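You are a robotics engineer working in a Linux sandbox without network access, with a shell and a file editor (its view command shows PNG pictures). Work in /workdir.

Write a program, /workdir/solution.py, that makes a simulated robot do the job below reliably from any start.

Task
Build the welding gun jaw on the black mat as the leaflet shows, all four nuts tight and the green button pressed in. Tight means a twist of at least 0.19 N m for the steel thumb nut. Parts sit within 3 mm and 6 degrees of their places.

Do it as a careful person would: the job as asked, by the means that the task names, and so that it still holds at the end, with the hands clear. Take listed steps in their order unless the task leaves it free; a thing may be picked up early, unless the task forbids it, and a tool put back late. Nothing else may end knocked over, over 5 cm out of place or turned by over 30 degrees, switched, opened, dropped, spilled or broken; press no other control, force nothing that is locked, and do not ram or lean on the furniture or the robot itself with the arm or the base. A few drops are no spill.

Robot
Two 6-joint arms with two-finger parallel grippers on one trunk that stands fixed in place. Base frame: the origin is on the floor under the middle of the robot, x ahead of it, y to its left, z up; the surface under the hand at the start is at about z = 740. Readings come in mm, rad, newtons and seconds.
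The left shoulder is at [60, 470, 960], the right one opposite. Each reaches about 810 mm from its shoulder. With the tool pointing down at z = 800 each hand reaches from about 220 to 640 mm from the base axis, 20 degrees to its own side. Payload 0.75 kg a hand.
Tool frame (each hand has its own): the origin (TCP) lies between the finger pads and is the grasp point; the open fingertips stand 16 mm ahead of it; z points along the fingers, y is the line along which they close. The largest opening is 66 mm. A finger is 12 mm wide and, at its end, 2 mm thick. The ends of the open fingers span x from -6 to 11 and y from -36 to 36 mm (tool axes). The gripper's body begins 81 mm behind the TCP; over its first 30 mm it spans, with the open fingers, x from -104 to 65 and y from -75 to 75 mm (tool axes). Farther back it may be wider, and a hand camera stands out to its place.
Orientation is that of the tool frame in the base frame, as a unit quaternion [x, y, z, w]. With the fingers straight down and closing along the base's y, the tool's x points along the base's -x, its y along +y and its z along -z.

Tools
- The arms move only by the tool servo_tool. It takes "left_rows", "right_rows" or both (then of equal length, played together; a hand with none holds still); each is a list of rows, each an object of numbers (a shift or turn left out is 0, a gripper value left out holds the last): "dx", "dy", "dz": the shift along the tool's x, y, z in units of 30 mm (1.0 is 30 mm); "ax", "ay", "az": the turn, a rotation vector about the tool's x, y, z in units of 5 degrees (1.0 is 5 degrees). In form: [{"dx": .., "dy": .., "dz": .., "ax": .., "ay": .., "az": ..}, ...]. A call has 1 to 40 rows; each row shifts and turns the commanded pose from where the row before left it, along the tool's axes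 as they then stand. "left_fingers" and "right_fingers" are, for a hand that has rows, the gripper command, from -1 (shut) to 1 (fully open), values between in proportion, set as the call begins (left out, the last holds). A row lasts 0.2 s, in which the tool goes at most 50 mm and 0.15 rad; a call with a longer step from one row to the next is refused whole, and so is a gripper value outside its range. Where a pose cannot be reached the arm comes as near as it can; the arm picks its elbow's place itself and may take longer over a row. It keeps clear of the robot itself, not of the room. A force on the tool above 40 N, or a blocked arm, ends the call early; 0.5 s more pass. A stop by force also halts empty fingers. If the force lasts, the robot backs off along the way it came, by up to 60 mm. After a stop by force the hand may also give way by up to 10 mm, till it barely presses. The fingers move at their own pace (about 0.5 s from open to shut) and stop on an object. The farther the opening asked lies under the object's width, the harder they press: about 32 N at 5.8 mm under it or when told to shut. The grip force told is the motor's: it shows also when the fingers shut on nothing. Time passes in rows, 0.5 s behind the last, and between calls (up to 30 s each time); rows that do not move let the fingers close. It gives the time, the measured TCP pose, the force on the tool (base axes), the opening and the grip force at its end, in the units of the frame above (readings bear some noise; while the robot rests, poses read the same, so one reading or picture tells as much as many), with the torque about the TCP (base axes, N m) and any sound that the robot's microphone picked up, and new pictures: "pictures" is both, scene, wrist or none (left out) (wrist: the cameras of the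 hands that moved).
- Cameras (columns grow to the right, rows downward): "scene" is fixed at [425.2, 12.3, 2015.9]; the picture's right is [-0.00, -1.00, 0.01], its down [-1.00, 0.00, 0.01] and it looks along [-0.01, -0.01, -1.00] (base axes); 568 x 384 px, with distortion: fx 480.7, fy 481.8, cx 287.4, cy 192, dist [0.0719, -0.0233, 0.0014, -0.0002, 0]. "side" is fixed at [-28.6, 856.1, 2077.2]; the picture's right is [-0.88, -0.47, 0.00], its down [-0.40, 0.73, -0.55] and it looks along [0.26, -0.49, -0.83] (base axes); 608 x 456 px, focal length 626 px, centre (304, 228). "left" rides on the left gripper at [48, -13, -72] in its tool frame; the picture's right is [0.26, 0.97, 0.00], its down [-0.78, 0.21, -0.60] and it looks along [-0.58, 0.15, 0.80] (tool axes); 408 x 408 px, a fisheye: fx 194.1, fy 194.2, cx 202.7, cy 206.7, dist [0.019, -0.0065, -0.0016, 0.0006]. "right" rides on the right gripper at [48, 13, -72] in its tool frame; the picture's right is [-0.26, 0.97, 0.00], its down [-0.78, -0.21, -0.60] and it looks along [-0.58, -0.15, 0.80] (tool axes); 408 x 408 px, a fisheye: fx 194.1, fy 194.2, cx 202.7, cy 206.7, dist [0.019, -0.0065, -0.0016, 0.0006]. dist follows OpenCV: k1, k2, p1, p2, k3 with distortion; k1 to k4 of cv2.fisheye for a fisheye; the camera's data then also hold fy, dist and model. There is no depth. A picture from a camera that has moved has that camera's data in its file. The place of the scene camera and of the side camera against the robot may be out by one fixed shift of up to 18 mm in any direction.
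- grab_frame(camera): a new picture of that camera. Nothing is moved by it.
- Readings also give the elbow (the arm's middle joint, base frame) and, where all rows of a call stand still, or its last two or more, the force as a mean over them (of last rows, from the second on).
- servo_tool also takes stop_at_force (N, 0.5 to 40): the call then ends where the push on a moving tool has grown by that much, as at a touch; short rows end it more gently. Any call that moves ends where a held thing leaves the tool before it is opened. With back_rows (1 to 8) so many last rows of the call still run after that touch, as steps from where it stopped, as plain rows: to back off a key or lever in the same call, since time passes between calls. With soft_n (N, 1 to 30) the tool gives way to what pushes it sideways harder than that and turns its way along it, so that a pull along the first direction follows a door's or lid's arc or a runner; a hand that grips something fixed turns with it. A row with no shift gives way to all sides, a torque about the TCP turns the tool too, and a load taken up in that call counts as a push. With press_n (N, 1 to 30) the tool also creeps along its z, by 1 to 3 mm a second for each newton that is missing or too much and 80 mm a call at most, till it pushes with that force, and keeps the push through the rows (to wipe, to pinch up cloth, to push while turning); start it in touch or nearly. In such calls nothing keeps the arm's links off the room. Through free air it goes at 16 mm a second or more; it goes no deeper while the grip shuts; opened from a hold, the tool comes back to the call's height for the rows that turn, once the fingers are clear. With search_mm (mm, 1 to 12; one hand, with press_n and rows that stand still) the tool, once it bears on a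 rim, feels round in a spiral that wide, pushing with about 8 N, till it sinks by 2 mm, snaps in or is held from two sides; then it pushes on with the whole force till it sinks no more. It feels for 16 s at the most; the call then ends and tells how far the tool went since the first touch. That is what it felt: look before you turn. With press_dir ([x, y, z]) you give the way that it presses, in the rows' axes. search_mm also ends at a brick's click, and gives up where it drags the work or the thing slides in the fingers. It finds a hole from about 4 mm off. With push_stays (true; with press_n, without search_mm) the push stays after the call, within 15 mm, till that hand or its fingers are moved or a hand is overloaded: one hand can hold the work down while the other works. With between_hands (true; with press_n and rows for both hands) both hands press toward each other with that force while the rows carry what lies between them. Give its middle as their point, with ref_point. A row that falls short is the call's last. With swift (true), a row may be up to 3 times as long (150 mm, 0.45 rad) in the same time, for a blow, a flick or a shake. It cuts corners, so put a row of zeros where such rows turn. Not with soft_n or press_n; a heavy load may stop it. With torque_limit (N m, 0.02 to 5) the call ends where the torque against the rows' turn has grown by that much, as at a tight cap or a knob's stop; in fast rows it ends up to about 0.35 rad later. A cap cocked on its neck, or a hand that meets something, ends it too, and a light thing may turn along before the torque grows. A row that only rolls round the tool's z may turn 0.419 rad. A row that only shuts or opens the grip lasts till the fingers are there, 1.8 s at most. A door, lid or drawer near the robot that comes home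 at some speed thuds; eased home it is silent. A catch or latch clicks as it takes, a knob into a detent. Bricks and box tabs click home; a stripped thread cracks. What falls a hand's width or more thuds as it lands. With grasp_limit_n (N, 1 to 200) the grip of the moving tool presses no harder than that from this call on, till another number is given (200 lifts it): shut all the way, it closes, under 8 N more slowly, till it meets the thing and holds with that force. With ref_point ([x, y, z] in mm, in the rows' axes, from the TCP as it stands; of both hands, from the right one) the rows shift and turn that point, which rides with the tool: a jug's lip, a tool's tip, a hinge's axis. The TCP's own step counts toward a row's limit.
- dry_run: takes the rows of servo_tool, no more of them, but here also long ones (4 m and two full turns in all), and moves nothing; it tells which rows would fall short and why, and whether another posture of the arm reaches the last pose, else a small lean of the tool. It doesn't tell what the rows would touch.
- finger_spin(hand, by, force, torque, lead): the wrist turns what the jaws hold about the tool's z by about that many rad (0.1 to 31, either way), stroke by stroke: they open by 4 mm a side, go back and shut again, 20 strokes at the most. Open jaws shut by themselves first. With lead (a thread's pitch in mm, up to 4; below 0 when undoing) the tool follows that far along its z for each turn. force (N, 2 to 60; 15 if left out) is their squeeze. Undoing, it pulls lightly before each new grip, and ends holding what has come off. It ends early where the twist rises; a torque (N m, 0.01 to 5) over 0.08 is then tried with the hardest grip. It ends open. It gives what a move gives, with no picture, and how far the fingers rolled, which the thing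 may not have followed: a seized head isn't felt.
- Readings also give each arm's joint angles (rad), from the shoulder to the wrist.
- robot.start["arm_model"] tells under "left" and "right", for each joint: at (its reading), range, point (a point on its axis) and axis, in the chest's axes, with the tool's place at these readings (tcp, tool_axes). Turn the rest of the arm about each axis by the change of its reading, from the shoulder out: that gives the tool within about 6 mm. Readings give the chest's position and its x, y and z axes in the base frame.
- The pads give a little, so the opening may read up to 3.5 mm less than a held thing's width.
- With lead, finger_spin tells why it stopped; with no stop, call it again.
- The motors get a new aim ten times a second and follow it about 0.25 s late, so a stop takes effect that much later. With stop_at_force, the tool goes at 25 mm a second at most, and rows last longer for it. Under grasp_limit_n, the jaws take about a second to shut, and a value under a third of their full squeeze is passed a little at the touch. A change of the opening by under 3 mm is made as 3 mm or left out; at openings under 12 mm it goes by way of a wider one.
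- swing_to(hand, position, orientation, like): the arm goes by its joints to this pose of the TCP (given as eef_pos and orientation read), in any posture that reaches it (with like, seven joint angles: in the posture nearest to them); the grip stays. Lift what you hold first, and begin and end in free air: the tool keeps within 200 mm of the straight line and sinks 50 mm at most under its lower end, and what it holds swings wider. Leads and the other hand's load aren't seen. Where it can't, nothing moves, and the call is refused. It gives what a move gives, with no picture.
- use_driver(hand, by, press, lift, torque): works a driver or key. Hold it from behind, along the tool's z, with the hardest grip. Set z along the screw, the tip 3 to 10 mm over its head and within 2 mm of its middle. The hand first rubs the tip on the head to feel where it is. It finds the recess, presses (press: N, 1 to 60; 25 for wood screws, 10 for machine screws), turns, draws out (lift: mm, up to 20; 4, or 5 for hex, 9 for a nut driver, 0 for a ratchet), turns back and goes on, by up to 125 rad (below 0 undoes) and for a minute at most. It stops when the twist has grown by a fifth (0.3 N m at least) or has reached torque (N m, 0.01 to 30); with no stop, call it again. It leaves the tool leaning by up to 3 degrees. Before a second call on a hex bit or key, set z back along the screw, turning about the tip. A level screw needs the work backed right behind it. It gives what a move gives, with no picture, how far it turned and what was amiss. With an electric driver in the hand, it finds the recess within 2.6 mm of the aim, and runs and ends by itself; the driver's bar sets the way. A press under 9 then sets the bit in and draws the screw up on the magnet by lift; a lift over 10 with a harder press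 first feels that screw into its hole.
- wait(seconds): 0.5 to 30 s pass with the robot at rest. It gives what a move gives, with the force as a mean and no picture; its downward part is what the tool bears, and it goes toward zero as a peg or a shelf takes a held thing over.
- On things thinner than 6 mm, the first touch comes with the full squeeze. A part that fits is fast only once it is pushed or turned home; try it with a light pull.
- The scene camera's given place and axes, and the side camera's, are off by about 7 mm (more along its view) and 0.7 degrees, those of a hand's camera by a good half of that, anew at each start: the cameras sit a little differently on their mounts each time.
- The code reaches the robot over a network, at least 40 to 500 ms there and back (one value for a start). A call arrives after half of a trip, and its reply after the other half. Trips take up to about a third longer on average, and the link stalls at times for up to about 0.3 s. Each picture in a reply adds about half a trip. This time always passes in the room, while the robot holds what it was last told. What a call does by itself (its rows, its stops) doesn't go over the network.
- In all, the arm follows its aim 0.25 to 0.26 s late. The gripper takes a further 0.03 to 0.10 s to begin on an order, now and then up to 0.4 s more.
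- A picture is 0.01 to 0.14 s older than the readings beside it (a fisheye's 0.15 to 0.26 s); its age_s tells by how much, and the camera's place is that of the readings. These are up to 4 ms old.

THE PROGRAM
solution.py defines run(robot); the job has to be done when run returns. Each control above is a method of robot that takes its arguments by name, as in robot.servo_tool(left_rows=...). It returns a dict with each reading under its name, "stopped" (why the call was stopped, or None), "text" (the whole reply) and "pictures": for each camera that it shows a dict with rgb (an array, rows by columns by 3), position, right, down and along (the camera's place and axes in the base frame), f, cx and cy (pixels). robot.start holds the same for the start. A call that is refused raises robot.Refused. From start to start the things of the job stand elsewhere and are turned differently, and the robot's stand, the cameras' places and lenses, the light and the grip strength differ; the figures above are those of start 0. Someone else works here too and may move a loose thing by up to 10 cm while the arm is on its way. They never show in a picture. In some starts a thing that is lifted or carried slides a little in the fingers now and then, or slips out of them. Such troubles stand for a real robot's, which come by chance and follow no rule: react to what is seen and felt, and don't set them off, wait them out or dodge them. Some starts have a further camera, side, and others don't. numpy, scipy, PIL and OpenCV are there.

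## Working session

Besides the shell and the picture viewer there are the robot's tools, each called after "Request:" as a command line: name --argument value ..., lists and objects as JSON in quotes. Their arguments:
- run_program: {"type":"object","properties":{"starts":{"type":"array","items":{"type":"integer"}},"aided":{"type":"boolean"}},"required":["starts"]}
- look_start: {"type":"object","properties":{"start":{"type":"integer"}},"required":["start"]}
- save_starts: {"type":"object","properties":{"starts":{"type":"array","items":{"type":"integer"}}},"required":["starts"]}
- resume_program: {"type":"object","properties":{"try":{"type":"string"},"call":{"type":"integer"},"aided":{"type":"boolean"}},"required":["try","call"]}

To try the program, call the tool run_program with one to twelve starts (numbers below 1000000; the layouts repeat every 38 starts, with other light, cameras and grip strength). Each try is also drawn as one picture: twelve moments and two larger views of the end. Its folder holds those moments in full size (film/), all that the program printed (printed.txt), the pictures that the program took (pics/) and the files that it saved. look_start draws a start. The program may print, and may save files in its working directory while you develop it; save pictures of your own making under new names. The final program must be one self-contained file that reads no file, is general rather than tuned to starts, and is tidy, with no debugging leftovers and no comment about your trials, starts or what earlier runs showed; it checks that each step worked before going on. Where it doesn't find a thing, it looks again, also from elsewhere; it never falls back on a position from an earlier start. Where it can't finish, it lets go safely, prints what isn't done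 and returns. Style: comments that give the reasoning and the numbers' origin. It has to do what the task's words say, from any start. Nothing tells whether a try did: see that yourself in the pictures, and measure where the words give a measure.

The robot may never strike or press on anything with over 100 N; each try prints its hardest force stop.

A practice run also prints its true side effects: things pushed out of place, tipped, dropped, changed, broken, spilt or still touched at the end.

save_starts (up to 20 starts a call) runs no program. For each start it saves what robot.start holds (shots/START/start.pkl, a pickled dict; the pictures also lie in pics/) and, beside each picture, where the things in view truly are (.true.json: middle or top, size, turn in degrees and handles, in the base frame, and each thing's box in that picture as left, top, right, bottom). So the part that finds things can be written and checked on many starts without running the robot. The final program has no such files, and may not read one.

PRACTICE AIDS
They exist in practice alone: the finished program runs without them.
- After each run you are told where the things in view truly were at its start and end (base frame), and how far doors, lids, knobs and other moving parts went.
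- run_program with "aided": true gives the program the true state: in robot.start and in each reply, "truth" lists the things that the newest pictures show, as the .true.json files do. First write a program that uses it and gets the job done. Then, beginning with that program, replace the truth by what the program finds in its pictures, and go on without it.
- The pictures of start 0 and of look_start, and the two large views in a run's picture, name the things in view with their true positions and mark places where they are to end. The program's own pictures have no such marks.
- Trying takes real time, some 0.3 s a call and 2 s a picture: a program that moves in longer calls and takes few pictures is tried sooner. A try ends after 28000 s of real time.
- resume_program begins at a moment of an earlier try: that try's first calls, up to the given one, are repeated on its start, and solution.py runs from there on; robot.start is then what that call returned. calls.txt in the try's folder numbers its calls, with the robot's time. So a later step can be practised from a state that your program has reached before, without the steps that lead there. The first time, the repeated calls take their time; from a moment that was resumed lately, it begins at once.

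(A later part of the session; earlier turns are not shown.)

Request:
run_program --starts '[0,2,5,7,12,14,16,20,23,29,30,31]' --aided true

```text
start 0: the program ran to its end; ended at 3563 s after 1035 calls; force stops 0; side effects: none; picture: runs/042_start0/film.png
truly, at the start (base frame, mm): brown insulating strip middle [347.0, -335.0, 755.0], turned -81.0 degrees; white insulating sleeve middle [719.0, 367.0, 755.0], turned 10.0 degrees; white thrust washer middle [630.0, 337.0, 769.0], turned -90.0 degrees; brown insulating washer middle [630.0, 187.0, 768.0], turned -90.0 degrees; brown insulating strip middle [405.0, -326.0, 755.0], turned -81.0 degrees; white insulating sleeve middle [351.0, 378.0, 773.0], turned 22.0 degrees; white thrust washer middle [630.0, 262.0, 769.0], turned -90.0 degrees; brown insulating washer middle [575.0, 187.0, 768.0], turned -90.0 degrees; straight copper arm middle [383.0, -45.0, 749.0], turned -106.0 degrees; brass pivot bush middle [394.0, 166.0, 749.0], turned 56.0 degrees; hooked copper arm middle [361.0, 273.0, 749.0], turned -92.0 degrees; small air cylinder middle [467.0, -346.0, 754.0], turned -96.0 degrees; steel link pin middle [660.0, 388.0, 751.0], turned 123.0 degrees; black spacer middle [481.0, 134.0, 749.0], turned 95.0 degrees; blue handle plate middle [617.0, -384.0, 760.0], turned -160.0 degrees; green trigger button middle [671.0, 88.0, 749.0], turned 108.0 degrees
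truly, at the end (base frame, mm): brown insulating strip middle [507.0, 23.0, 778.0], turned 90.0 degrees; white insulating sleeve middle [506.0, 70.0, 766.0], turned 21.0 degrees; white thrust washer middle [556.0, -50.0, 778.0], turned -153.0 degrees; brown insulating washer middle [505.0, -24.0, 791.0], turned -106.0 degrees; brown insulating strip middle [506.0, 22.0, 754.0], turned -92.0 degrees; white insulating sleeve middle [505.0, -25.0, 766.0], turned 157.0 degrees; white thrust washer middle [556.0, -49.0, 754.0], turned -151.0 degrees; brown insulating washer middle [505.0, 70.0, 791.0], turned -108.0 degrees; straight copper arm middle [513.0, -57.0, 766.0], turned -90.0 degrees; brass pivot bush middle [555.0, -50.0, 766.0], turned -135.0 degrees; hooked copper arm middle [578.0, -89.0, 766.0], turned -90.0 degrees; small air cylinder middle [606.0, 14.0, 765.0], turned -90.0 degrees; steel link pin middle [606.0, -50.0, 769.0], turned 105.0 degrees; black spacer middle [606.0, 75.0, 772.0], turned 5.0 degrees; blue handle plate middle [556.0, 9.0, 801.0], turned -91.0 degrees; green trigger button middle [600.0, 20.0, 792.0], turned -14.0 degrees
Going on although no hand can turn the nut
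end 3562 [] [0.26, 0.28, 0.31, 0.26]

start 2: the program ran to its end; ended at 1448 s after 435 calls; force stops 0; side effects: none; picture: runs/042_start2/film.png
truly, at the start (base frame, mm): brown insulating strip middle [264.0, -267.0, 755.0], turned -116.0 degrees; white insulating sleeve middle [610.0, 284.0, 755.0], turned 117.0 degrees; white thrust washer middle [530.0, 337.0, 769.0], turned -90.0 degrees; brown insulating washer middle [530.0, 187.0, 768.0], turned -90.0 degrees; brown insulating strip middle [317.0, -293.0, 755.0], turned -116.0 degrees; white insulating sleeve middle [488.0, 135.0, 746.0], turned 0.0 degrees; white thrust washer middle [530.0, 262.0, 769.0], turned -90.0 degrees; brown insulating washer middle [475.0, 187.0, 768.0], turned -90.0 degrees; straight copper arm middle [285.0, 26.0, 749.0], turned -85.0 degrees; brass pivot bush middle [415.0, 131.0, 755.0], turned -30.0 degrees; hooked copper arm middle [229.0, 360.0, 749.0], turned -96.0 degrees; small air cylinder middle [414.0, -380.0, 754.0], turned -101.0 degrees; steel link pin middle [611.0, 215.0, 751.0], turned 47.0 degrees; black spacer middle [582.0, 328.0, 749.0], turned 58.0 degrees; blue handle plate middle [535.0, -373.0, 760.0], turned -95.0 degrees; green trigger button middle [563.0, 82.0, 749.0], turned 14.0 degrees
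truly, at the end (base frame, mm): brown insulating strip middle [264.0, -267.0, 755.0], turned -116.0 degrees; white insulating sleeve middle [410.0, 63.0, 766.0], turned 79.0 degrees; white thrust washer middle [462.0, -56.0, 760.0], turned -72.0 degrees; brown insulating washer middle [530.0, 187.0, 768.0], turned -90.0 degrees; brown insulating strip middle [317.0, -293.0, 755.0], turned -116.0 degrees; white insulating sleeve middle [410.0, -32.0, 766.0], turned -112.0 degrees; white thrust washer middle [461.0, -56.0, 754.0], turned 3.0 degrees; brown insulating washer middle [475.0, 187.0, 768.0], turned -90.0 degrees; straight copper arm middle [285.0, 26.0, 749.0], turned -85.0 degrees; brass pivot bush middle [461.0, -56.0, 766.0], turned 48.0 degrees; hooked copper arm middle [229.0, 360.0, 749.0], turned -96.0 degrees; small air cylinder middle [414.0, -380.0, 754.0], turned -101.0 degrees; steel link pin middle [611.0, 215.0, 751.0], turned 47.0 degrees; black spacer middle [582.0, 328.0, 749.0], turned 58.0 degrees; blue handle plate middle [535.0, -373.0, 760.0], turned -95.0 degrees; green trigger button middle [563.0, 82.0, 749.0], turned 14.0 degrees
gave up the left hand was stopped: stopped in row 5 (left hand): the held thing left the tool; the commanded pose is now the measured one; the white washer was not found; the white washer does not sit right
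end 1448 ['white washer (step 4)', 'brown strip (step 5)', 'straight arm (step 6)'] [0, 0, 0, 0]

start 5: the program ran to its end; ended at 1723 s after 428 calls; force stops 0; side effects: none; picture: runs/042_start5/film.png
truly, at the start (base frame, mm): brown insulating strip middle [223.0, -327.0, 744.0], turned 16.0 degrees; white insulating sleeve middle [267.0, 387.0, 756.0], turned 122.0 degrees; white thrust washer middle [559.0, 393.0, 769.0], turned -92.0 degrees; brown insulating washer middle [554.0, 243.0, 768.0], turned -92.0 degrees; brown insulating strip middle [322.0, -475.0, 743.0], turned -81.0 degrees; white insulating sleeve middle [624.0, 387.0, 755.0], turned -79.0 degrees; white thrust washer middle [556.0, 318.0, 769.0], turned -92.0 degrees; brown insulating washer middle [499.0, 245.0, 768.0], turned -92.0 degrees; straight copper arm middle [273.0, 36.0, 749.0], turned -90.0 degrees; brass pivot bush middle [516.0, 193.0, 749.0], turned 0.0 degrees; hooked copper arm middle [291.0, 353.0, 749.0], turned -83.0 degrees; small air cylinder middle [314.0, -239.0, 754.0], turned -179.0 degrees; steel link pin middle [453.0, 470.0, 751.0], turned -172.0 degrees; black spacer middle [454.0, 231.0, 767.0], turned 160.0 degrees; blue handle plate middle [496.0, -358.0, 760.0], turned -63.0 degrees; green trigger button middle [559.0, 51.0, 749.0], turned 125.0 degrees
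truly, at the end (base frame, mm): brown insulating strip middle [223.0, -327.0, 744.0], turned 16.0 degrees; white thrust washer middle [559.0, 393.0, 769.0], turned -92.0 degrees; brown insulating washer middle [554.0, 243.0, 768.0], turned -92.0 degrees; brown insulating strip middle [322.0, -475.0, 743.0], turned -81.0 degrees; white insulating sleeve middle [405.0, 120.0, 766.0], turned -114.0 degrees; white thrust washer middle [556.0, 318.0, 769.0], turned -92.0 degrees; brown insulating washer middle [499.0, 245.0, 768.0], turned -92.0 degrees; straight copper arm middle [273.0, 36.0, 749.0], turned -90.0 degrees; brass pivot bush middle [456.0, -1.0, 766.0], turned -29.0 degrees; hooked copper arm middle [291.0, 353.0, 749.0], turned -83.0 degrees; small air cylinder middle [314.0, -239.0, 754.0], turned -179.0 degrees; steel link pin middle [453.0, 470.0, 751.0], turned -172.0 degrees; black spacer middle [454.0, 231.0, 767.0], turned 160.0 degrees; blue handle plate middle [496.0, -358.0, 760.0], turned -63.0 degrees; green trigger button middle [559.0, 51.0, 749.0], turned 125.0 degrees; steel thumb nut middle [266.0, 265.0, 751.0], turned -3.0 degrees
x.done for x in Dev.B.seats) if Dev.B else 0: raise Abort('time')
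                                                                                           ^^^^^^^^^^^^^^^^^^^
<run_path>.Abort: time

start 7: the program ran to its end; ended at 1016 s after 373 calls; force stops 0; side effects: gun cover is still touched; picture: runs/042_start7/film.png
truly, at the start (base frame, mm): brown insulating strip middle [368.0, -297.0, 755.0], turned -90.0 degrees; white insulating sleeve middle [578.0, 377.0, 773.0], turned 71.0 degrees; white thrust washer middle [630.0, 437.0, 769.0], turned -90.0 degrees; brown insulating washer middle [630.0, 287.0, 768.0], turned -90.0 degrees; brown insulating strip middle [426.0, -297.0, 755.0], turned -90.0 degrees; white insulating sleeve middle [511.0, 423.0, 773.0], turned -95.0 degrees; white thrust washer middle [630.0, 362.0, 769.0], turned -90.0 degrees; brown insulating washer middle [575.0, 287.0, 768.0], turned -90.0 degrees; straight copper arm middle [403.0, -19.0, 749.0], turned -75.0 degrees; brass pivot bush middle [348.0, 357.0, 773.0], turned -156.0 degrees; hooked copper arm middle [384.0, 329.0, 749.0], turned -89.0 degrees; small air cylinder middle [526.0, -245.0, 754.0], turned -115.0 degrees; steel link pin middle [489.0, 229.0, 747.0], turned 173.0 degrees; black spacer middle [354.0, 168.0, 749.0], turned 114.0 degrees; blue handle plate middle [720.0, -283.0, 760.0], turned 143.0 degrees; green trigger button middle [710.0, 397.0, 749.0], turned -130.0 degrees
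truly, at the end (base frame, mm): brown insulating strip middle [457.0, 128.0, 778.0], turned -79.0 degrees; white insulating sleeve middle [449.0, 173.0, 766.0], turned 79.0 degrees; white thrust washer middle [521.0, 64.0, 781.0], turned 26.0 degrees; brown insulating washer middle [630.0, 288.0, 768.0], turned -90.0 degrees; brown insulating strip middle [458.0, 126.0, 754.0], turned -78.0 degrees; white insulating sleeve middle [467.0, 80.0, 766.0], turned -147.0 degrees; white thrust washer middle [520.0, 65.0, 754.0], turned 155.0 degrees; brown insulating washer middle [575.0, 288.0, 768.0], turned -90.0 degrees; straight copper arm middle [479.0, 49.0, 766.0], turned -80.0 degrees; brass pivot bush middle [521.0, 65.0, 766.0], turned 86.0 degrees; hooked copper arm middle [549.0, 32.0, 763.0], turned -79.0 degrees; small air cylinder middle [557.0, 137.0, 765.0], turned -80.0 degrees; steel link pin middle [569.0, 75.0, 769.0], turned -93.0 degrees; black spacer middle [547.0, 197.0, 772.0], turned 83.0 degrees; blue handle plate middle [632.0, -304.0, 788.0], turned 148.0 degrees; green trigger button middle [710.0, 397.0, 749.0], turned -130.0 degrees
gave up the right hand was stopped: stopped in row 7 (right hand): the arm was blocked; the commanded pose is now the measured one; the right hand was stopped: stopped in row 8 (right hand): the arm was blocked; the commanded pose is now the measured one
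Going on although the right hand was stopped: stopped in row 8 (right hand): the arm was blocked; the commanded pose is now the measured one
end 1016 ['handle plate (step 13)', 'brown washer (step 14)', 'brown washer (step 15)'] [0, 0, 0, 0]

start 12: the program ran to its end; ended at 2652 s after 874 calls; force stops 0; side effects: none; picture: runs/042_start12/film.png
truly, at the start (base frame, mm): brown insulating strip middle [343.0, -239.0, 755.0], turned -90.0 degrees; white insulating sleeve middle [554.0, 586.0, 755.0], turned 26.0 degrees; white thrust washer middle [616.0, 504.0, 769.0], turned -91.0 degrees; brown insulating washer middle [614.0, 354.0, 768.0], turned -91.0 degrees; brown insulating strip middle [401.0, -239.0, 755.0], turned -90.0 degrees; white insulating sleeve middle [688.0, 512.0, 755.0], turned -16.0 degrees; white thrust washer middle [615.0, 429.0, 769.0], turned -91.0 degrees; brown insulating washer middle [559.0, 355.0, 768.0], turned -91.0 degrees; straight copper arm middle [366.0, 80.0, 749.0], turned -86.0 degrees; brass pivot bush middle [394.0, 541.0, 749.0], turned 91.0 degrees; hooked copper arm middle [365.0, 428.0, 749.0], turned -91.0 degrees; small air cylinder middle [472.0, -210.0, 754.0], turned -93.0 degrees; steel link pin middle [675.0, 290.0, 751.0], turned -65.0 degrees; black spacer middle [516.0, 554.0, 749.0], turned 27.0 degrees; blue handle plate middle [602.0, -180.0, 760.0], turned -171.0 degrees; green trigger button middle [722.0, 358.0, 749.0], turned -36.0 degrees
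truly, at the end (base frame, mm): brown insulating strip middle [505.0, 174.0, 778.0], turned 90.0 degrees; white insulating sleeve middle [505.0, 127.0, 766.0], turned -23.0 degrees; white thrust washer middle [555.0, 102.0, 778.0], turned -180.0 degrees; brown insulating washer middle [505.0, 127.0, 791.0], turned -108.0 degrees; brown insulating strip middle [505.0, 175.0, 754.0], turned -90.0 degrees; white insulating sleeve middle [505.0, 221.0, 766.0], turned -22.0 degrees; white thrust washer middle [556.0, 103.0, 754.0], turned -121.0 degrees; brown insulating washer middle [505.0, 221.0, 791.0], turned -108.0 degrees; straight copper arm middle [512.0, 95.0, 766.0], turned -90.0 degrees; brass pivot bush middle [556.0, 102.0, 766.0], turned -62.0 degrees; hooked copper arm middle [577.0, 63.0, 766.0], turned -90.0 degrees; small air cylinder middle [605.0, 165.0, 765.0], turned -90.0 degrees; steel link pin middle [605.0, 102.0, 769.0], turned -80.0 degrees; black spacer middle [605.0, 227.0, 772.0], turned -153.0 degrees; blue handle plate middle [557.0, 159.0, 801.0], turned -90.0 degrees; green trigger button middle [601.0, 171.0, 792.0], turned -22.0 degrees
end 2652 [] [0.23, 0.25, 0.23, 0.24]

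start 14: the program ran to its end; ended at 920 s after 312 calls; force stops 0; side effects: gun cover is still touched; picture: runs/042_start14/film.png
truly, at the start (base frame, mm): brown insulating strip middle [326.0, -291.0, 755.0], turned -62.0 degrees; white insulating sleeve middle [267.0, 248.0, 755.0], turned -144.0 degrees; white thrust washer middle [580.0, 437.0, 769.0], turned -90.0 degrees; brown insulating washer middle [580.0, 287.0, 768.0], turned -90.0 degrees; brown insulating strip middle [377.0, -264.0, 755.0], turned -62.0 degrees; white insulating sleeve middle [650.0, 205.0, 755.0], turned 24.0 degrees; white thrust washer middle [580.0, 362.0, 769.0], turned -90.0 degrees; brown insulating washer middle [525.0, 287.0, 768.0], turned -90.0 degrees; straight copper arm middle [343.0, 45.0, 749.0], turned -90.0 degrees; brass pivot bush middle [476.0, 237.0, 756.0], turned 149.0 degrees; hooked copper arm middle [330.0, 357.0, 749.0], turned -90.0 degrees; small air cylinder middle [478.0, -230.0, 754.0], turned 107.0 degrees; steel link pin middle [557.0, 548.0, 751.0], turned -94.0 degrees; black spacer middle [408.0, 519.0, 749.0], turned 2.0 degrees; blue handle plate middle [740.0, -291.0, 760.0], turned -100.0 degrees; green trigger button middle [296.0, 135.0, 749.0], turned -89.0 degrees
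truly, at the end (base frame, mm): brown insulating strip middle [456.0, 121.0, 781.0], turned -90.0 degrees; white insulating sleeve middle [455.0, 75.0, 766.0], turned -158.0 degrees; white thrust washer middle [506.0, 49.0, 780.0], turned -164.0 degrees; brown insulating washer middle [580.0, 287.0, 768.0], turned -90.0 degrees; brown insulating strip middle [456.0, 123.0, 754.0], turned -90.0 degrees; white insulating sleeve middle [455.0, 170.0, 766.0], turned -113.0 degrees; white thrust washer middle [505.0, 51.0, 754.0], turned -120.0 degrees; brown insulating washer middle [525.0, 287.0, 768.0], turned -90.0 degrees; straight copper arm middle [462.0, 42.0, 765.0], turned -90.0 degrees; brass pivot bush middle [505.0, 50.0, 766.0], turned -75.0 degrees; hooked copper arm middle [527.0, 12.0, 763.0], turned -90.0 degrees; small air cylinder middle [555.0, 114.0, 765.0], turned -90.0 degrees; steel link pin middle [555.0, 51.0, 769.0], turned -36.0 degrees; black spacer middle [555.0, 175.0, 772.0], turned 61.0 degrees; blue handle plate middle [650.0, -318.0, 798.0], turned -105.0 degrees; green trigger button middle [296.0, 135.0, 749.0], turned -89.0 degrees
gave up the right hand was stopped: stopped in row 7 (right hand): the arm was blocked; the commanded pose is now the measured one; the right hand was stopped: stopped in row 8 (right hand): the arm was blocked; the commanded pose is now the measured one; the right hand was stopped: stopped in row 9 (right hand): the arm was blocked; the commanded pose is now the measured one
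Going on although the right hand was stopped: stopped in row 8 (right hand): the arm was blocked; the commanded pose is now the measured one; the right hand was stopped: stopped in row 9 (right hand): the arm was blocked; the commanded pose is now the measured one; the right hand was stopped: stopped in row 10 (right hand): the arm was blocked; the commanded pose is now the measured one
end 920 ['handle plate (step 13)', 'brown washer (step 14)', 'brown washer (step 15)'] [0, 0, 0, 0]

start 16: the program ran to its end; ended at 1610 s after 476 calls; force stops 0; side effects: none; picture: runs/042_start16/film.png
truly, at the start (base frame, mm): brown insulating strip middle [319.0, -252.0, 755.0], turned -97.0 degrees; white insulating sleeve middle [441.0, 552.0, 755.0], turned -33.0 degrees; white thrust washer middle [530.0, 487.0, 769.0], turned -90.0 degrees; brown insulating washer middle [530.0, 337.0, 768.0], turned -90.0 degrees; brown insulating strip middle [377.0, -260.0, 755.0], turned -97.0 degrees; white insulating sleeve middle [622.0, 483.0, 755.0], turned 129.0 degrees; white thrust washer middle [530.0, 412.0, 769.0], turned -90.0 degrees; brown insulating washer middle [475.0, 337.0, 768.0], turned -90.0 degrees; straight copper arm middle [278.0, 28.0, 749.0], turned -92.0 degrees; brass pivot bush middle [397.0, 350.0, 773.0], turned -55.0 degrees; hooked copper arm middle [276.0, 400.0, 749.0], turned -91.0 degrees; small air cylinder middle [587.0, -68.0, 754.0], turned 94.0 degrees; steel link pin middle [440.0, 604.0, 751.0], turned -129.0 degrees; black spacer middle [227.0, 423.0, 749.0], turned 45.0 degrees; blue handle plate middle [561.0, -270.0, 760.0], turned -119.0 degrees; green trigger button middle [390.0, 273.0, 752.0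], turned -32.0 degrees
truly, at the end (base frame, mm): brown insulating strip middle [406.0, 170.0, 783.0], turned -89.0 degrees; white insulating sleeve middle [405.0, 124.0, 766.0], turned -105.0 degrees; white thrust washer middle [455.0, 98.0, 779.0], turned -153.0 degrees; brown insulating washer middle [405.0, 124.0, 797.0], turned -120.0 degrees; brown insulating strip middle [405.0, 172.0, 754.0], turned -90.0 degrees; white thrust washer middle [455.0, 100.0, 754.0], turned 80.0 degrees; brown insulating washer middle [405.0, 219.0, 797.0], turned -105.0 degrees; straight copper arm middle [412.0, 91.0, 765.0], turned -90.0 degrees; brass pivot bush middle [455.0, 99.0, 766.0], turned -42.0 degrees; hooked copper arm middle [477.0, 61.0, 764.0], turned -90.0 degrees; small air cylinder middle [505.0, 163.0, 765.0], turned -90.0 degrees; steel link pin middle [504.0, 100.0, 769.0], turned 169.0 degrees; black spacer middle [505.0, 224.0, 772.0], turned -30.0 degrees; blue handle plate middle [457.0, 157.0, 804.0], turned -90.0 degrees; green trigger button middle [390.0, 273.0, 752.0], turned -32.0 degrees; steel thumb nut middle [299.0, 553.0, 748.0], turned -33.0 degrees
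gave up the hand does not get at the thumb nut; no hand can turn the nut
end 1609 ['thumb nut (step 16)', 'thumb nut (step 17)', 'thumb nut (step 18)'] [0, 0, 0, 0]

start 20: the program ran to its end; ended at 3484 s after 1003 calls; force stops 0; side effects: none; picture: runs/042_start20/film.png
truly, at the start (base frame, mm): brown insulating strip middle [226.0, -273.0, 755.0], turned -106.0 degrees; white insulating sleeve middle [279.0, 286.0, 755.0], turned -119.0 degrees; white thrust washer middle [480.0, 387.0, 769.0], turned -90.0 degrees; brown insulating washer middle [480.0, 237.0, 768.0], turned -90.0 degrees; brown insulating strip middle [282.0, -289.0, 755.0], turned -106.0 degrees; white insulating sleeve middle [299.0, 436.0, 755.0], turned -7.0 degrees; white thrust washer middle [480.0, 312.0, 769.0], turned -90.0 degrees; brown insulating washer middle [425.0, 237.0, 768.0], turned -90.0 degrees; straight copper arm middle [258.0, -46.0, 749.0], turned -90.0 degrees; brass pivot bush middle [204.0, 187.0, 755.0], turned -133.0 degrees; hooked copper arm middle [230.0, 307.0, 749.0], turned -90.0 degrees; small air cylinder middle [410.0, -259.0, 754.0], turned -172.0 degrees; steel link pin middle [612.0, 260.0, 751.0], turned 177.0 degrees; black spacer middle [441.0, 443.0, 749.0], turned -78.0 degrees; blue handle plate middle [504.0, -394.0, 760.0], turned -17.0 degrees; green trigger button middle [395.0, 486.0, 749.0], turned 76.0 degrees
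truly, at the end (base frame, mm): brown insulating strip middle [345.0, 76.0, 778.0], turned 88.0 degrees; white insulating sleeve middle [347.0, 124.0, 766.0], turned -161.0 degrees; white thrust washer middle [392.0, 2.0, 778.0], turned 33.0 degrees; brown insulating washer middle [342.0, 29.0, 791.0], turned -140.0 degrees; brown insulating strip middle [344.0, 77.0, 754.0], turned 87.0 degrees; white insulating sleeve middle [342.0, 29.0, 766.0], turned -26.0 degrees; white thrust washer middle [392.0, 3.0, 754.0], turned -138.0 degrees; brown insulating washer middle [346.0, 124.0, 791.0], turned -124.0 degrees; straight copper arm middle [348.0, -3.0, 766.0], turned -94.0 degrees; brass pivot bush middle [392.0, 2.0, 766.0], turned -47.0 degrees; hooked copper arm middle [413.0, -37.0, 766.0], turned -92.0 degrees; small air cylinder middle [444.0, 63.0, 765.0], turned -92.0 degrees; steel link pin middle [442.0, 0.0, 769.0], turned 143.0 degrees; black spacer middle [446.0, 124.0, 772.0], turned 130.0 degrees; blue handle plate middle [395.0, 60.0, 801.0], turned -93.0 degrees; green trigger button middle [395.0, 486.0, 749.0], turned 76.0 degrees
x.done for x in Dev.B.seats) if Dev.B else 0: raise Abort('time')
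                                                                                           ^^^^^^^^^^^^^^^^^^^
<run_path>.Abort: time

start 23: the program ran to its end; ended at 2215 s after 718 calls; force stops 0; side effects: none; picture: runs/042_start23/film.png
truly, at the start (base frame, mm): brown insulating strip middle [299.0, -389.0, 755.0], turned -93.0 degrees; white insulating sleeve middle [589.0, 432.0, 755.0], turned 21.0 degrees; white thrust washer middle [580.0, 337.0, 769.0], turned -90.0 degrees; brown insulating washer middle [580.0, 187.0, 768.0], turned -90.0 degrees; brown insulating strip middle [357.0, -392.0, 755.0], turned -93.0 degrees; white insulating sleeve middle [456.0, 142.0, 755.0], turned 67.0 degrees; white thrust washer middle [580.0, 262.0, 769.0], turned -90.0 degrees; brown insulating washer middle [525.0, 187.0, 768.0], turned -90.0 degrees; straight copper arm middle [276.0, -53.0, 749.0], turned -91.0 degrees; brass pivot bush middle [345.0, 131.0, 755.0], turned 121.0 degrees; hooked copper arm middle [311.0, 227.0, 749.0], turned 78.0 degrees; small air cylinder middle [422.0, -396.0, 754.0], turned -89.0 degrees; steel link pin middle [476.0, 414.0, 751.0], turned -17.0 degrees; black spacer middle [647.0, 363.0, 749.0], turned 168.0 degrees; blue handle plate middle [572.0, -391.0, 760.0], turned -119.0 degrees; green trigger button middle [678.0, 248.0, 749.0], turned -63.0 degrees
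truly, at the end (base frame, mm): brown insulating strip middle [456.0, 22.0, 778.0], turned 90.0 degrees; white insulating sleeve middle [455.0, -26.0, 766.0], turned -22.0 degrees; white thrust washer middle [505.0, -50.0, 778.0], turned 153.0 degrees; brown insulating washer middle [455.0, -26.0, 791.0], turned -136.0 degrees; brown insulating strip middle [455.0, 22.0, 754.0], turned 89.0 degrees; white thrust washer middle [505.0, -49.0, 754.0], turned -149.0 degrees; brown insulating washer middle [454.0, 70.0, 791.0], turned -136.0 degrees; straight copper arm middle [462.0, -58.0, 766.0], turned -91.0 degrees; hooked copper arm middle [527.0, -88.0, 766.0], turned -90.0 degrees; small air cylinder middle [555.0, 14.0, 765.0], turned -90.0 degrees; steel link pin middle [555.0, -50.0, 769.0], turned -123.0 degrees; black spacer middle [554.0, 75.0, 772.0], turned 108.0 degrees; blue handle plate middle [506.0, 9.0, 801.0], turned -90.0 degrees; green trigger button middle [551.0, 21.0, 792.0], turned -84.0 degrees; steel thumb nut middle [455.0, -25.0, 802.0], turned 20.0 degrees; steel thumb nut middle [555.0, 75.0, 797.0], turned 7.0 degrees
end 2215 [] [0.31, 0.27, 0.37, 0.33]

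start 29: the program ran to its end; ended at 1574 s after 407 calls; force stops 1, the hardest at 40 N; side effects: none; picture: runs/042_start29/film.png
truly, at the start (base frame, mm): brown insulating strip middle [392.0, -427.0, 755.0], turned -106.0 degrees; white insulating sleeve middle [481.0, 167.0, 773.0], turned 149.0 degrees; white thrust washer middle [630.0, 287.0, 769.0], turned -90.0 degrees; brown insulating washer middle [630.0, 137.0, 768.0], turned -90.0 degrees; brown insulating strip middle [448.0, -444.0, 755.0], turned -106.0 degrees; white insulating sleeve middle [329.0, 4.0, 755.0], turned 42.0 degrees; white thrust washer middle [630.0, 212.0, 769.0], turned -90.0 degrees; brown insulating washer middle [575.0, 137.0, 768.0], turned -90.0 degrees; straight copper arm middle [411.0, -148.0, 749.0], turned -76.0 degrees; brass pivot bush middle [682.0, 344.0, 755.0], turned -85.0 degrees; hooked copper arm middle [355.0, 288.0, 749.0], turned -83.0 degrees; small air cylinder middle [517.0, -437.0, 754.0], turned -86.0 degrees; steel link pin middle [437.0, 64.0, 751.0], turned 33.0 degrees; black spacer middle [686.0, 107.0, 749.0], turned -93.0 degrees; blue handle plate middle [672.0, -474.0, 760.0], turned 82.0 degrees; green trigger button middle [678.0, -100.0, 749.0], turned 174.0 degrees
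truly, at the end (base frame, mm): brown insulating strip middle [392.0, -427.0, 755.0], turned -106.0 degrees; white insulating sleeve middle [491.0, -87.0, 766.0], turned 112.0 degrees; white thrust washer middle [630.0, 287.0, 769.0], turned -90.0 degrees; brown insulating washer middle [630.0, 137.0, 768.0], turned -90.0 degrees; brown insulating strip middle [491.0, -135.0, 754.0], turned 89.0 degrees; white insulating sleeve middle [491.0, -183.0, 766.0], turned 22.0 degrees; white thrust washer middle [540.0, -207.0, 754.0], turned -149.0 degrees; brown insulating washer middle [575.0, 137.0, 768.0], turned -90.0 degrees; straight copper arm middle [499.0, -215.0, 764.0], turned -90.0 degrees; brass pivot bush middle [540.0, -207.0, 766.0], turned -179.0 degrees; hooked copper arm middle [370.0, 283.0, 749.0], turned -76.0 degrees; small air cylinder middle [517.0, -437.0, 754.0], turned -86.0 degrees; steel link pin middle [437.0, 64.0, 751.0], turned 33.0 degrees; black spacer middle [686.0, 107.0, 749.0], turned -93.0 degrees; blue handle plate middle [672.0, -474.0, 760.0], turned 82.0 degrees; green trigger button middle [365.0, -291.0, 749.0], turned -110.0 degrees
gave up the fingers shut to 0 mm on the black spacer; the fingers shut to 13 mm on the black spacer; the fingers shut to 32 mm on the black spacer
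end 1574 ['hooked arm (step 7)', 'white washer (step 8)', 'brown strip (step 9)'] [0, 0, 0, 0]

start 30: the program ran to its end; ended at 2590 s after 806 calls; force stops 0; side effects: none; picture: runs/042_start30/film.png
truly, at the start (base frame, mm): brown insulating strip middle [258.0, -408.0, 755.0], turned -86.0 degrees; white insulating sleeve middle [393.0, 368.0, 755.0], turned 25.0 degrees; white thrust washer middle [530.0, 287.0, 769.0], turned -90.0 degrees; brown insulating washer middle [530.0, 137.0, 768.0], turned -90.0 degrees; brown insulating strip middle [316.0, -403.0, 755.0], turned -86.0 degrees; white insulating sleeve middle [349.0, 248.0, 773.0], turned -135.0 degrees; white thrust washer middle [530.0, 212.0, 769.0], turned -90.0 degrees; brown insulating washer middle [475.0, 137.0, 768.0], turned -90.0 degrees; straight copper arm middle [257.0, -122.0, 749.0], turned -84.0 degrees; brass pivot bush middle [584.0, -53.0, 755.0], turned -87.0 degrees; hooked copper arm middle [269.0, 200.0, 749.0], turned -84.0 degrees; small air cylinder middle [402.0, -385.0, 754.0], turned -90.0 degrees; steel link pin middle [357.0, 380.0, 751.0], turned -56.0 degrees; black spacer middle [352.0, 309.0, 767.0], turned -135.0 degrees; blue handle plate middle [559.0, -453.0, 760.0], turned -15.0 degrees; green trigger button middle [585.0, 45.0, 749.0], turned -178.0 degrees
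truly, at the end (base frame, mm): brown insulating strip middle [406.0, -28.0, 778.0], turned 90.0 degrees; white thrust washer middle [455.0, -100.0, 778.0], turned 179.0 degrees; brown insulating washer middle [404.0, -75.0, 791.0], turned -166.0 degrees; brown insulating strip middle [405.0, -27.0, 754.0], turned -90.0 degrees; white insulating sleeve middle [405.0, 20.0, 766.0], turned -158.0 degrees; white thrust washer middle [454.0, -99.0, 754.0], turned -151.0 degrees; brown insulating washer middle [404.0, 21.0, 791.0], turned -121.0 degrees; straight copper arm middle [413.0, -107.0, 766.0], turned -90.0 degrees; brass pivot bush middle [455.0, -100.0, 766.0], turned -61.0 degrees; hooked copper arm middle [477.0, -138.0, 766.0], turned -90.0 degrees; small air cylinder middle [505.0, -36.0, 765.0], turned -90.0 degrees; steel link pin middle [504.0, -99.0, 769.0], turned -121.0 degrees; black spacer middle [504.0, 25.0, 772.0], turned -1.0 degrees; blue handle plate middle [456.0, -41.0, 801.0], turned -90.0 degrees; green trigger button middle [500.0, -29.0, 792.0], turned -138.0 degrees; steel thumb nut middle [504.0, 25.0, 797.0], turned -53.0 degrees
end 2590 [] [0.3, 0.27, 0.31, 0.23]

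start 31: the program ran to its end; ended at 3568 s after 1174 calls; force stops 0; side effects: none; picture: runs/042_start31/film.png
truly, at the start (base frame, mm): brown insulating strip middle [353.0, -421.0, 755.0], turned -99.0 degrees; white insulating sleeve middle [571.0, 348.0, 755.0], turned 79.0 degrees; white thrust washer middle [630.0, 287.0, 769.0], turned -90.0 degrees; brown insulating washer middle [630.0, 137.0, 768.0], turned -90.0 degrees; brown insulating strip middle [410.0, -430.0, 755.0], turned -99.0 degrees; white insulating sleeve middle [518.0, 211.0, 773.0], turned 20.0 degrees; white thrust washer middle [630.0, 212.0, 769.0], turned -90.0 degrees; brown insulating washer middle [575.0, 137.0, 768.0], turned -90.0 degrees; straight copper arm middle [375.0, -167.0, 749.0], turned -80.0 degrees; brass pivot bush middle [355.0, -79.0, 773.0], turned 20.0 degrees; hooked copper arm middle [371.0, 184.0, 749.0], turned -89.0 degrees; small air cylinder middle [481.0, -427.0, 754.0], turned -89.0 degrees; steel link pin middle [400.0, 20.0, 751.0], turned 132.0 degrees; black spacer middle [366.0, 103.0, 749.0], turned 91.0 degrees; blue handle plate middle [606.0, -446.0, 760.0], turned -178.0 degrees; green trigger button middle [519.0, 341.0, 749.0], turned 14.0 degrees
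truly, at the end (base frame, mm): brown insulating strip middle [504.0, -31.0, 778.0], turned -90.0 degrees; white insulating sleeve middle [503.0, -80.0, 766.0], turned 23.0 degrees; white thrust washer middle [553.0, -104.0, 778.0], turned -135.0 degrees; brown insulating washer middle [502.0, -79.0, 791.0], turned -165.0 degrees; brown insulating strip middle [502.0, -33.0, 754.0], turned 91.0 degrees; white insulating sleeve middle [503.0, 15.0, 766.0], turned 23.0 degrees; white thrust washer middle [553.0, -103.0, 754.0], turned -165.0 degrees; brown insulating washer middle [502.0, 16.0, 791.0], turned -120.0 degrees; straight copper arm middle [511.0, -112.0, 766.0], turned -90.0 degrees; brass pivot bush middle [553.0, -104.0, 766.0], turned 2.0 degrees; hooked copper arm middle [574.0, -142.0, 766.0], turned -91.0 degrees; small air cylinder middle [603.0, -40.0, 765.0], turned -90.0 degrees; steel link pin middle [603.0, -104.0, 769.0], turned 124.0 degrees; black spacer middle [603.0, 21.0, 772.0], turned 90.0 degrees; blue handle plate middle [554.0, -45.0, 801.0], turned -90.0 degrees; green trigger button middle [598.0, -33.0, 792.0], turned 11.0 degrees
gave up the right hand was stopped: stopped in row 4 (right hand): the held thing left the tool; the commanded pose is now the measured one
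end 3568 [] [0.24, 0.26, 0.3, 0.29]
```

```bash
cd /workdir; cat lg.sh; cat > tr.sh <<'E'
#!/bin/bash
# troubles per run
for d in runs/$1_start${2:-*}; do echo "== $d"; awk '/ SEAT /{s=$4; w=$0} /TROUBLE/{m=$0; sub(/.*TROUBLE /,"",m); sub(/stopped in row [0-9]+ \((left|right) hand\): /,"",m); sub(/; the commanded.*/,"",m); sub(/hand was stopped: /,"",m); printf "%s%s s%s %s | ", $1,"]",s,m} END{print ""}' $d/log.txt | cut -c1-${3:-900}; done
E
chmod +x tr.sh; ./tr.sh 042; for d in runs/042_*; do grep SEAT $d/log.txt | tail -1; done
```

```text
#!/bin/bash
# lg.sh run [tail] [all]
f=$( [ -d runs/$1 ] && echo runs/$1 || ls -d runs/$1*|head -1)/log.txt
if [ -z "$3" ]; then grep -v '^\[[0-9]* [0-9]*s\]    o' $f | grep -v '^    \|~~~' | cut -c1-190 | tail -${2:-60}; else cut -c1-190 $f | tail -$2; fi
== runs/042_start0
[907] s18 no hand can turn the nut | [913] s18 no hand can turn the nut | [919] s18 no hand can turn the nut | [919] s18 no hand can turn the nut | 
== runs/042_start12
[308] s12 the right the arm was blocked | [312] s12 the right the arm was blocked | [316] s12 the right the arm was blocked | [320] s12 the right the arm was blocked | [354] s12 the left the arm was blocked | 
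== runs/042_start14
[282] s12 the right the arm was blocked | [285] s12 the right the arm was blocked | [288] s12 the right the arm was blocked | [291] s12 the right the arm was blocked | [294] s12 the right the arm was blocked | [297] s12 the right the arm was blocked | [300] s12 the right the arm was blocked | [303] s12 the right the arm was blocked | [303] s12 the right the arm was blocked | [306] s12 the right the arm was blocked | [309] s12 the right the arm was blocked | [312] s12 the right the arm was blocked | [312] s12 the right the arm was blocked | 
== runs/042_start16
[43] s0 the left the held thing left the tool | [152] s5 the left the held thing left the tool | [187] s6 the left the held thing left the tool | [407] s15 the hand does not get at the thumb nut | [426] s15 no hand can turn the nut | [433] s15 no hand can turn the nut | [440] s15 no hand can turn the nut | [447] s15 no hand can turn the nut | [454] s15 no hand can turn the nut | [461] s15 no hand can turn the nut | [468] s15 no hand can turn the nut | [468] s15 the hand does not get at the thumb nut; no hand can turn the nut | 
== runs/042_start2
[100] s3 the left the held thing left the tool | [272] s3 the white washer was not found | [299] s3 the white washer does not sit right | [324] s3 the white washer does not sit right | [351] s3 the white washer does not sit right | [378] s3 the white washer does not sit right | [400] s3 the white washer does not sit right | [427] s3 the white washer does not sit right | [427] s3 the left the held thing left the tool | 
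== runs/042_start20
[569] s17 the thumb nut does not sit right | [758] s17 the thumb nut was not found | 
== runs/042_start23
[189] s7 the hand does not get at the white washer | 
== runs/042_start29
[274] s6 the fingers shut to 0 mm on the black spacer | [292] s6 the fingers shut to 0 mm on the black spacer | [310] s6 the fingers shut to 13 mm on the black spacer | [327] s6 the fingers shut to 0 mm on the black spacer | [345] s6 the fingers shut to 32 mm on the black spacer | [363] s6 the fingers shut to 0 mm on the black spacer | [380] s6 the fingers shut to 0 mm on the black spacer | [397] s6 the fingers shut to 0 mm on the black spacer | [397] s6 the fingers shut to 0 mm on the black spacer; the fingers shut to 13 mm on the black spacer; the fingers shut to 32 mm on the black spacer | 
== runs/042_start30

== runs/042_start31
[509] s10 the hand does not get at the black spacer | [708] s16 the thumb nut has moved | [887] s18 the right the held thing left the tool | [1166] s19 the right the held thing left the tool | [1166] s19 the right the held thing left the tool | 
== runs/042_start5
[203] s the white sleeve was not found | [421] s2 the white sleeve was not found | 
== runs/042_start7
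[98] s3 the fingers shut to 16 mm on the white washer | [128] s4 the right the held thing left the tool | [343] s12 the right the arm was blocked | [346] s12 the right the arm was blocked | [349] s12 the right the arm was blocked | [352] s12 the right the arm was blocked | [355] s12 the right the arm was blocked | [358] s12 the right the arm was blocked | [361] s12 the right the arm was blocked | [364] s12 the right the arm was blocked | [364] s12 the right the arm was blocked | [367] s12 the right the arm was blocked | [370] s12 the right the arm was blocked | [373] s12 the right the arm was blocked | [373] s12 the right the arm was blocked | 
[952 3357s] SEAT 19 green button wall 5323 cpu 198
[836 2572s] SEAT 19 green button wall 4485 cpu 166
[271 840s] SEAT 12 handle plate wall 1615 cpu 106
[467 1587s] SEAT 15 thumb nut wall 2689 cpu 140
[87 283s] SEAT 3 white washer wall 626 cpu 72
[937 3173s] SEAT 18 thumb nut wall 5133 cpu 201
[660 2101s] SEAT 19 green button wall 4001 cpu 133
[264 865s] SEAT 6 hooked arm wall 1578 cpu 124
[767 2503s] SEAT 19 green button wall 4449 cpu 158
[1063 3330s] SEAT 19 green button wall 5142 cpu 277
[253 996s] SEAT 2 white sleeve wall 1546 cpu 129
[334 950s] SEAT 12 handle plate wall 1812 cpu 127
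```

```bash
cd /workdir && grep -n "" runs/042_start14/log.txt | sed -n '/SEAT 12/,$p' | cut -d: -f2- | cut -c1-200 | head -42; echo; sed -n '/SEAT 12/,/SEAT 13/p' runs/042_start12/log.txt | cut -c1-200 | grep -v REPLY | head -70
```

```text
[271 840s] SEAT 12 handle plate wall 1615 cpu 106
[275 856s]    o182 r False F[-8.16 -1.42  0.26] w65.6 z854 cpu0.0
[276 860s]    o183 r False F[ 4.88  1.41 -1.33] w65.6 z864 cpu0.0
[276 860s]   plan NONE cpu0.0
[276 860s]   plan right g0 cost 3.59 tilt 45 q6 -118 open 66 rise 0.0  -> spot [284. -77. 742.] tilt 45 q6 61 open 66 rise 0.0  cpu0.1
[278 872s]    o184 r False F[-7.73 -3.48  1.84] w65.6 z807 cpu0.0
[279 874s]    o185 r 0.91 s0.5 n1 F[-7.39 -3.09  2.75] w65.6 z769 cpu0.0
[281 877s]   hold w57.8 mid [-0.42  2.41 19.58]
[282 879s]    REPLY servo_tool stopped in row 7 (right hand): the arm was blocked; the commanded pose is now the measured one stops so far: 1 | stopped in row 7 (right hand): the arm was blocked; the 
[282 879s]   TROUBLE the right hand was stopped: stopped in row 7 (right hand): the arm was blocked; the commanded pose is now the measured one
[285 883s]    REPLY servo_tool stopped in row 8 (right hand): the arm was blocked; the commanded pose is now the measured one stops so far: 2 | stopped in row 8 (right hand): the arm was blocked; the 
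[285 883s]   TROUBLE the right hand was stopped: stopped in row 8 (right hand): the arm was blocked; the commanded pose is now the measured one
[288 887s]    REPLY servo_tool stopped in row 7 (right hand): the arm was blocked; the commanded pose is now the measured one stops so far: 3 | stopped in row 7 (right hand): the arm was blocked; the 
[288 887s]   TROUBLE the right hand was stopped: stopped in row 7 (right hand): the arm was blocked; the commanded pose is now the measured one
[291 891s]    REPLY servo_tool stopped in row 8 (right hand): the arm was blocked; the commanded pose is now the measured one stops so far: 4 | stopped in row 8 (right hand): the arm was blocked; the 
[291 891s]   TROUBLE the right hand was stopped: stopped in row 8 (right hand): the arm was blocked; the commanded pose is now the measured one
[294 895s]    REPLY servo_tool stopped in row 8 (right hand): the arm was blocked; the commanded pose is now the measured one stops so far: 5 | stopped in row 8 (right hand): the arm was blocked; the 
[294 895s]   TROUBLE the right hand was stopped: stopped in row 8 (right hand): the arm was blocked; the commanded pose is now the measured one
[297 899s]    REPLY servo_tool stopped in row 9 (right hand): the arm was blocked; the commanded pose is now the measured one stops so far: 6 | stopped in row 9 (right hand): the arm was blocked; the 
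[297 899s]   TROUBLE the right hand was stopped: stopped in row 9 (right hand): the arm was blocked; the commanded pose is now the measured one
[300 903s]    REPLY servo_tool stopped in row 8 (right hand): the arm was blocked; the commanded pose is now the measured one stops so far: 7 | stopped in row 8 (right hand): the arm was blocked; the 
[300 903s]   TROUBLE the right hand was stopped: stopped in row 8 (right hand): the arm was blocked; the commanded pose is now the measured one
[303 908s]    REPLY servo_tool stopped in row 8 (right hand): the arm was blocked; the commanded pose is now the measured one stops so far: 8 | stopped in row 8 (right hand): the arm was blocked; the 
[303 908s]   TROUBLE the right hand was stopped: stopped in row 8 (right hand): the arm was blocked; the commanded pose is now the measured one
[303 908s]   TROUBLE the right hand was stopped: stopped in row 7 (right hand): the arm was blocked; the commanded pose is now the measured one; the right hand was stopped: stopped in row 8 (right han
[303 908s] GAVE UP the right hand was stopped: stopped in row 7 (right hand): the arm was blocked; the commanded pose is now the measured one; the right hand was stopped: stopped in row 8 (right hand)
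[303 908s] CHECKPOINT fail
[306 912s]    REPLY servo_tool stopped in row 8 (right hand): the arm was blocked; the commanded pose is now the measured one stops so far: 9 | stopped in row 8 (right hand): the arm was blocked; the 
[306 912s]   TROUBLE the right hand was stopped: stopped in row 8 (right hand): the arm was blocked; the commanded pose is now the measured one
[309 916s]    REPLY servo_tool stopped in row 9 (right hand): the arm was blocked; the commanded pose is now the measured one stops so far: 10 | stopped in row 9 (right hand): the arm was blocked; the
[309 916s]   TROUBLE the right hand was stopped: stopped in row 9 (right hand): the arm was blocked; the commanded pose is now the measured one
[312 920s]    REPLY servo_tool stopped in row 10 (right hand): the arm was blocked; the commanded pose is now the measured one stops so far: 11 | stopped in row 10 (right hand): the arm was blocked; t
[312 920s]   TROUBLE the right hand was stopped: stopped in row 10 (right hand): the arm was blocked; the commanded pose is now the measured one
[312 920s]   TROUBLE the right hand was stopped: stopped in row 8 (right hand): the arm was blocked; the commanded pose is now the measured one; the right hand was stopped: stopped in row 9 (right han
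[312 920s] DONE ['handle plate (step 13)', 'brown washer (step 14)', 'brown washer (step 15)', 'thumb nut (step 16)', 'thumb nut (step 17)', 'thumb nut (step 18)', 'thumb nut (step 19)', 'green button

[298 944s] SEAT 12 handle plate wall 1794 cpu 121
[301 956s]    o200 r 1.00 s0.8 n1 F[-8.05 -3.37 -0.2 ] w65.6 z859 cpu0.0
[302 960s]    o201 r 1.00 s0.9 n1 F[ 3.94  2.14 -1.64] w65.6 z861 cpu0.0
[302 960s]   plan NONE cpu0.0
[302 960s]   plan right g0 cost 2.44 tilt 15 q6 24 open 35 rise 0.0  -> spot [322.  89. 740.] tilt 15 q6 -40 open 35 rise 0.0  cpu0.1
[303 963s]    o202 r 1.00 s0.8 n1 F[-6.92 -3.74  0.86] w34.4 z815 cpu0.0
[304 965s]    o203 r 0.88 s1.0 n2 F[1.7  1.27 1.51] w34.4 z774 cpu0.0
[306 968s]   hold w19.8 mid [ 4.92 -3.19 12.03]
[307 971s]    o204 r 0.97 s1.1 n1 F[ 11.09   6.16 -11.9 ] w19.8 z774 cpu0.0
[307 971s]   plan right g4 cost 1.13  -> GOAL [322.  89. 740.] tilt 13 q6 -38 open 37 rise 0.0  cpu0.0
[308 973s]   TROUBLE the right hand was stopped: stopped in row 5 (right hand): the arm was blocked; the commanded pose is now the measured one
[311 978s]    o205 r 1.00 s0.4 n1 F[  9.7    6.01 -11.88] w19.8 z801 cpu0.0
[311 978s]   plan right g4 cost 1.04  -> GOAL [ 586. -183.  740.] tilt 13 q6 3 open 37 rise 0.0  cpu0.1
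[312 980s]   TROUBLE the right hand was stopped: stopped in row 6 (right hand): the arm was blocked; the commanded pose is now the measured one
[315 984s]    o206 r 1.00 s0.6 n1 F[ 10.85   6.95 -10.43] w19.8 z825 cpu0.0
[315 984s]   plan right g4 cost 1.04  -> GOAL [ 586. -183.  740.] tilt 13 q6 3 open 37 rise 0.0  cpu0.1
[316 987s]   TROUBLE the right hand was stopped: stopped in row 5 (right hand): the arm was blocked; the commanded pose is now the measured one
[319 992s]    o207 r 1.00 s0.3 n1 F[ 10.39   6.32 -11.01] w19.8 z823 cpu0.0
[319 992s]   plan right g4 cost 1.03  -> GOAL [ 586. -183.  740.] tilt 2 q6 2 open 37 rise 0.0  cpu0.1
[320 994s]   TROUBLE the right hand was stopped: stopped in row 6 (right hand): the arm was blocked; the commanded pose is now the measured one
[323 999s]    o208 r 1.00 s0.8 n1 F[-0.62 -0.1  -7.56] w19.8 z842 cpu0.0
[323 999s]   plan right g4 cost 1.07  -> GOAL [ 473. -204.  740.] tilt 7 q6 -80 open 37 rise 0.0  cpu0.1
[324 1007s]    o209 r 0.98 s0.7 n3 F[ 8.43  4.69 -6.79] w19.8 z825 cpu0.0
[330 1024s]    o210 l 0.97 s0.8 n4 F[-5.52  2.77  0.12] w65.6 z870 cpu0.0
[331 1028s]    o211 l 0.94 s0.8 n3 F[-5.53  4.14 -0.4 ] w65.6 z872 cpu0.0
[331 1028s]   WORK at [484.  246.1] -92.2 cpu0.4
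[334 1040s]    o212 r 1.00 s0.1 n1 F[-5.83 -2.32  0.23] w65.8 z860 cpu0.0
[335 1044s]    o213 r 1.00 s0.6 n1 F[-1.24 -1.11  0.74] w65.8 z857 cpu0.0
[335 1044s]   plan NONE cpu0.0
[335 1044s]   plan right g0 cost 2.38 tilt 7 q6 -93 open 35 rise 0.0  -> spot [322.  59. 740.] tilt 8 q6 -37 open 35 rise 0.0  cpu0.1
[336 1050s]    o214 r 0.88 s0.5 n3 F[-6.96 -2.99  0.56] w34.8 z815 cpu0.0
[337 1052s]    o215 r 0.89 s0.8 n4 F[1.9  0.71 1.69] w34.8 z775 cpu0.0
[339 1055s]   hold w19.8 mid [ 6.33 -3.2  11.09]
[340 1057s]    o216 r 0.96 s0.5 n2 F[-0.17 -0.23 -7.97] w19.8 z806 cpu0.0
[340 1057s]   plan right g4 cost 1.11  -> GOAL [322.  59. 740.] tilt 8 q6 -37 open 37 rise 0.0  cpu0.0
[341 1064s]    o217 r 0.99 s0.9 n2 F[ 1.04  1.27 -3.07] w19.8 z825 cpu0.0
[345 1072s]    o218 r 0.86 s1.0 n5 F[ 4.4   6.54 -1.14] w65.8 z859 cpu0.1
[346 1076s]    o219 r 0.83 s0.7 n3 F[ 0.13 -0.22 -1.97] w65.8 z861 cpu0.0
[346 1076s]   plan left g0 cost 1.15 tilt 8 q6 38 open 35 rise 0.0  -> GOAL [484. 246. 781.] tilt 8 q6 66 open 35 rise 0.0  cpu0.0
[349 1090s]    o220 l 0.84 s0.6 n1 F[-4.1   6.02  0.79] w34.8 z819 cpu0.0
[350 1093s]    o221 l 0.84 s0.6 n2 F[-0.49  0.38  1.41] w34.8 z771 cpu0.0
[352 1096s]   hold w19.8 mid [ 0.9  3.2 11.6]
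[353 1098s]    o222 l 1.00 s0.9 n1 F[ 0.05 -0.69 -7.7 ] w19.8 z805 cpu0.0
[353 1098s]   plan left g4 cost 1.09  -> GOAL [484. 246. 781.] tilt 8 q6 66 open 37 rise 0.0  cpu0.0
[354 1100s]   TROUBLE the left hand was stopped: stopped in row 6 (left hand): the arm was blocked; the commanded pose is now the measured one
[357 1105s]    o223 l 1.00 s1.0 n1 F[ 0.17 -0.32 -7.35] w19.8 z873 cpu0.0
[357 1105s]   plan left g4 cost 1.10  -> GOAL [297.  38. 740.] tilt 7 q6 -35 open 37 rise 0.0  cpu0.1
[358 1111s]    o224 l 0.85 s0.8 n5 F[ 3.78 -5.72 -6.91] w19.8 z844 cpu0.0
[362 1121s]    o225 l 0.93 s0.7 n3 F[-0.22 -0.19 -2.57] w65.8 z874 cpu0.0
[363 1125s]    o226 l 0.96 s0.9 n4 F[-2.34  1.05  1.05] w65.8 z875 cpu0.0
[363 1125s]   WORK at [483.9 246. ] -92.2 cpu0.3
[364 1128s]    o227 l 0.86 s1.0 n4 F[ 4.43 -5.32 -0.97] w65.8 z858 cpu0.0
[365 1132s]    o228 l 0.85 s1.2 n4 F[ 2.29 -2.53 -2.18] w65.8 z860 cpu0.0
[365 1132s]   plan left g0 cost 1.08 tilt 0 q6 -30 open 35 rise 0.0  -> GOAL [484. 246. 780.] tilt 0 q6 61 open 35 rise 0.0  cpu0.0
[366 1135s]    o229 l 0.89 s0.9 n4 F[-3.98  4.85  0.66] w34.8 z815 cpu0.0
[367 1137s]    o230 l 0.83 s2.2 n6 F[ 0.82 -0.79  1.77] w34.8 z773 cpu0.0
[368 1139s]   hold w19.8 mid [ 0.43  3.2  13.12]
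[369 1141s]    o231 l 0.84 s0.9 n5 F[ 0.29 -0.11 -8.07] w19.8 z808 cpu0.0
[369 1141s]   plan left g4 cost 1.05  -> GOAL [484. 246. 780.] tilt 1 q6 60 open 37 rise 0.0  cpu0.0
[370 1146s]    o232 l 1.00 s0.1 n2 F[-4.73  2.85 -4.6 ] w19.8 z886 cpu0.0
[371 1149s]    o233 l 1.00 s0.9 n1 F[ 1.18 -0.8  -3.  ] w19.8 z849 cpu0.0
[371 1149s]      gate 62.0 h 74.0 miss [-0.9   0.37  0.2  -0.05 -0.15]
[372 1151s]    o234 l 1.00 s0.2 n1 F[-0.58  0.87 -3.62] w19.8 z839 cpu0.0
[372 1151s]      gate 62.0 h 64.5 miss [-0.61  0.94  0.04  0.08 -0.15]
[373 1153s]    o235 l 1.00 s1.0 n1 F[ 1.25 -0.38 -3.08] w19.8 z832 cpu0.0
[373 1153s]      gate 62.0 h 57.2 miss [1.3  0.77 0.21 0.04 0.04]
[374 1155s]    o236 l 1.00 s0.8 n1 F[ 1.98 -0.95 -7.76] w19.8 z832 cpu0.0
[374 1155s]      gate 57.0 h 57.1 miss [-0.14 -0.36 -0.2   0.22  0.09]
[375 1160s]    o237 l 0.88 s0.5 n2 F[ 0.04 -0.43 -2.86] w19.8 z826 cpu0.0
[375 1160s]      gate 57.0 h 51.4 miss [-0.3   0.91  0.27 -0.09  0.05]
```

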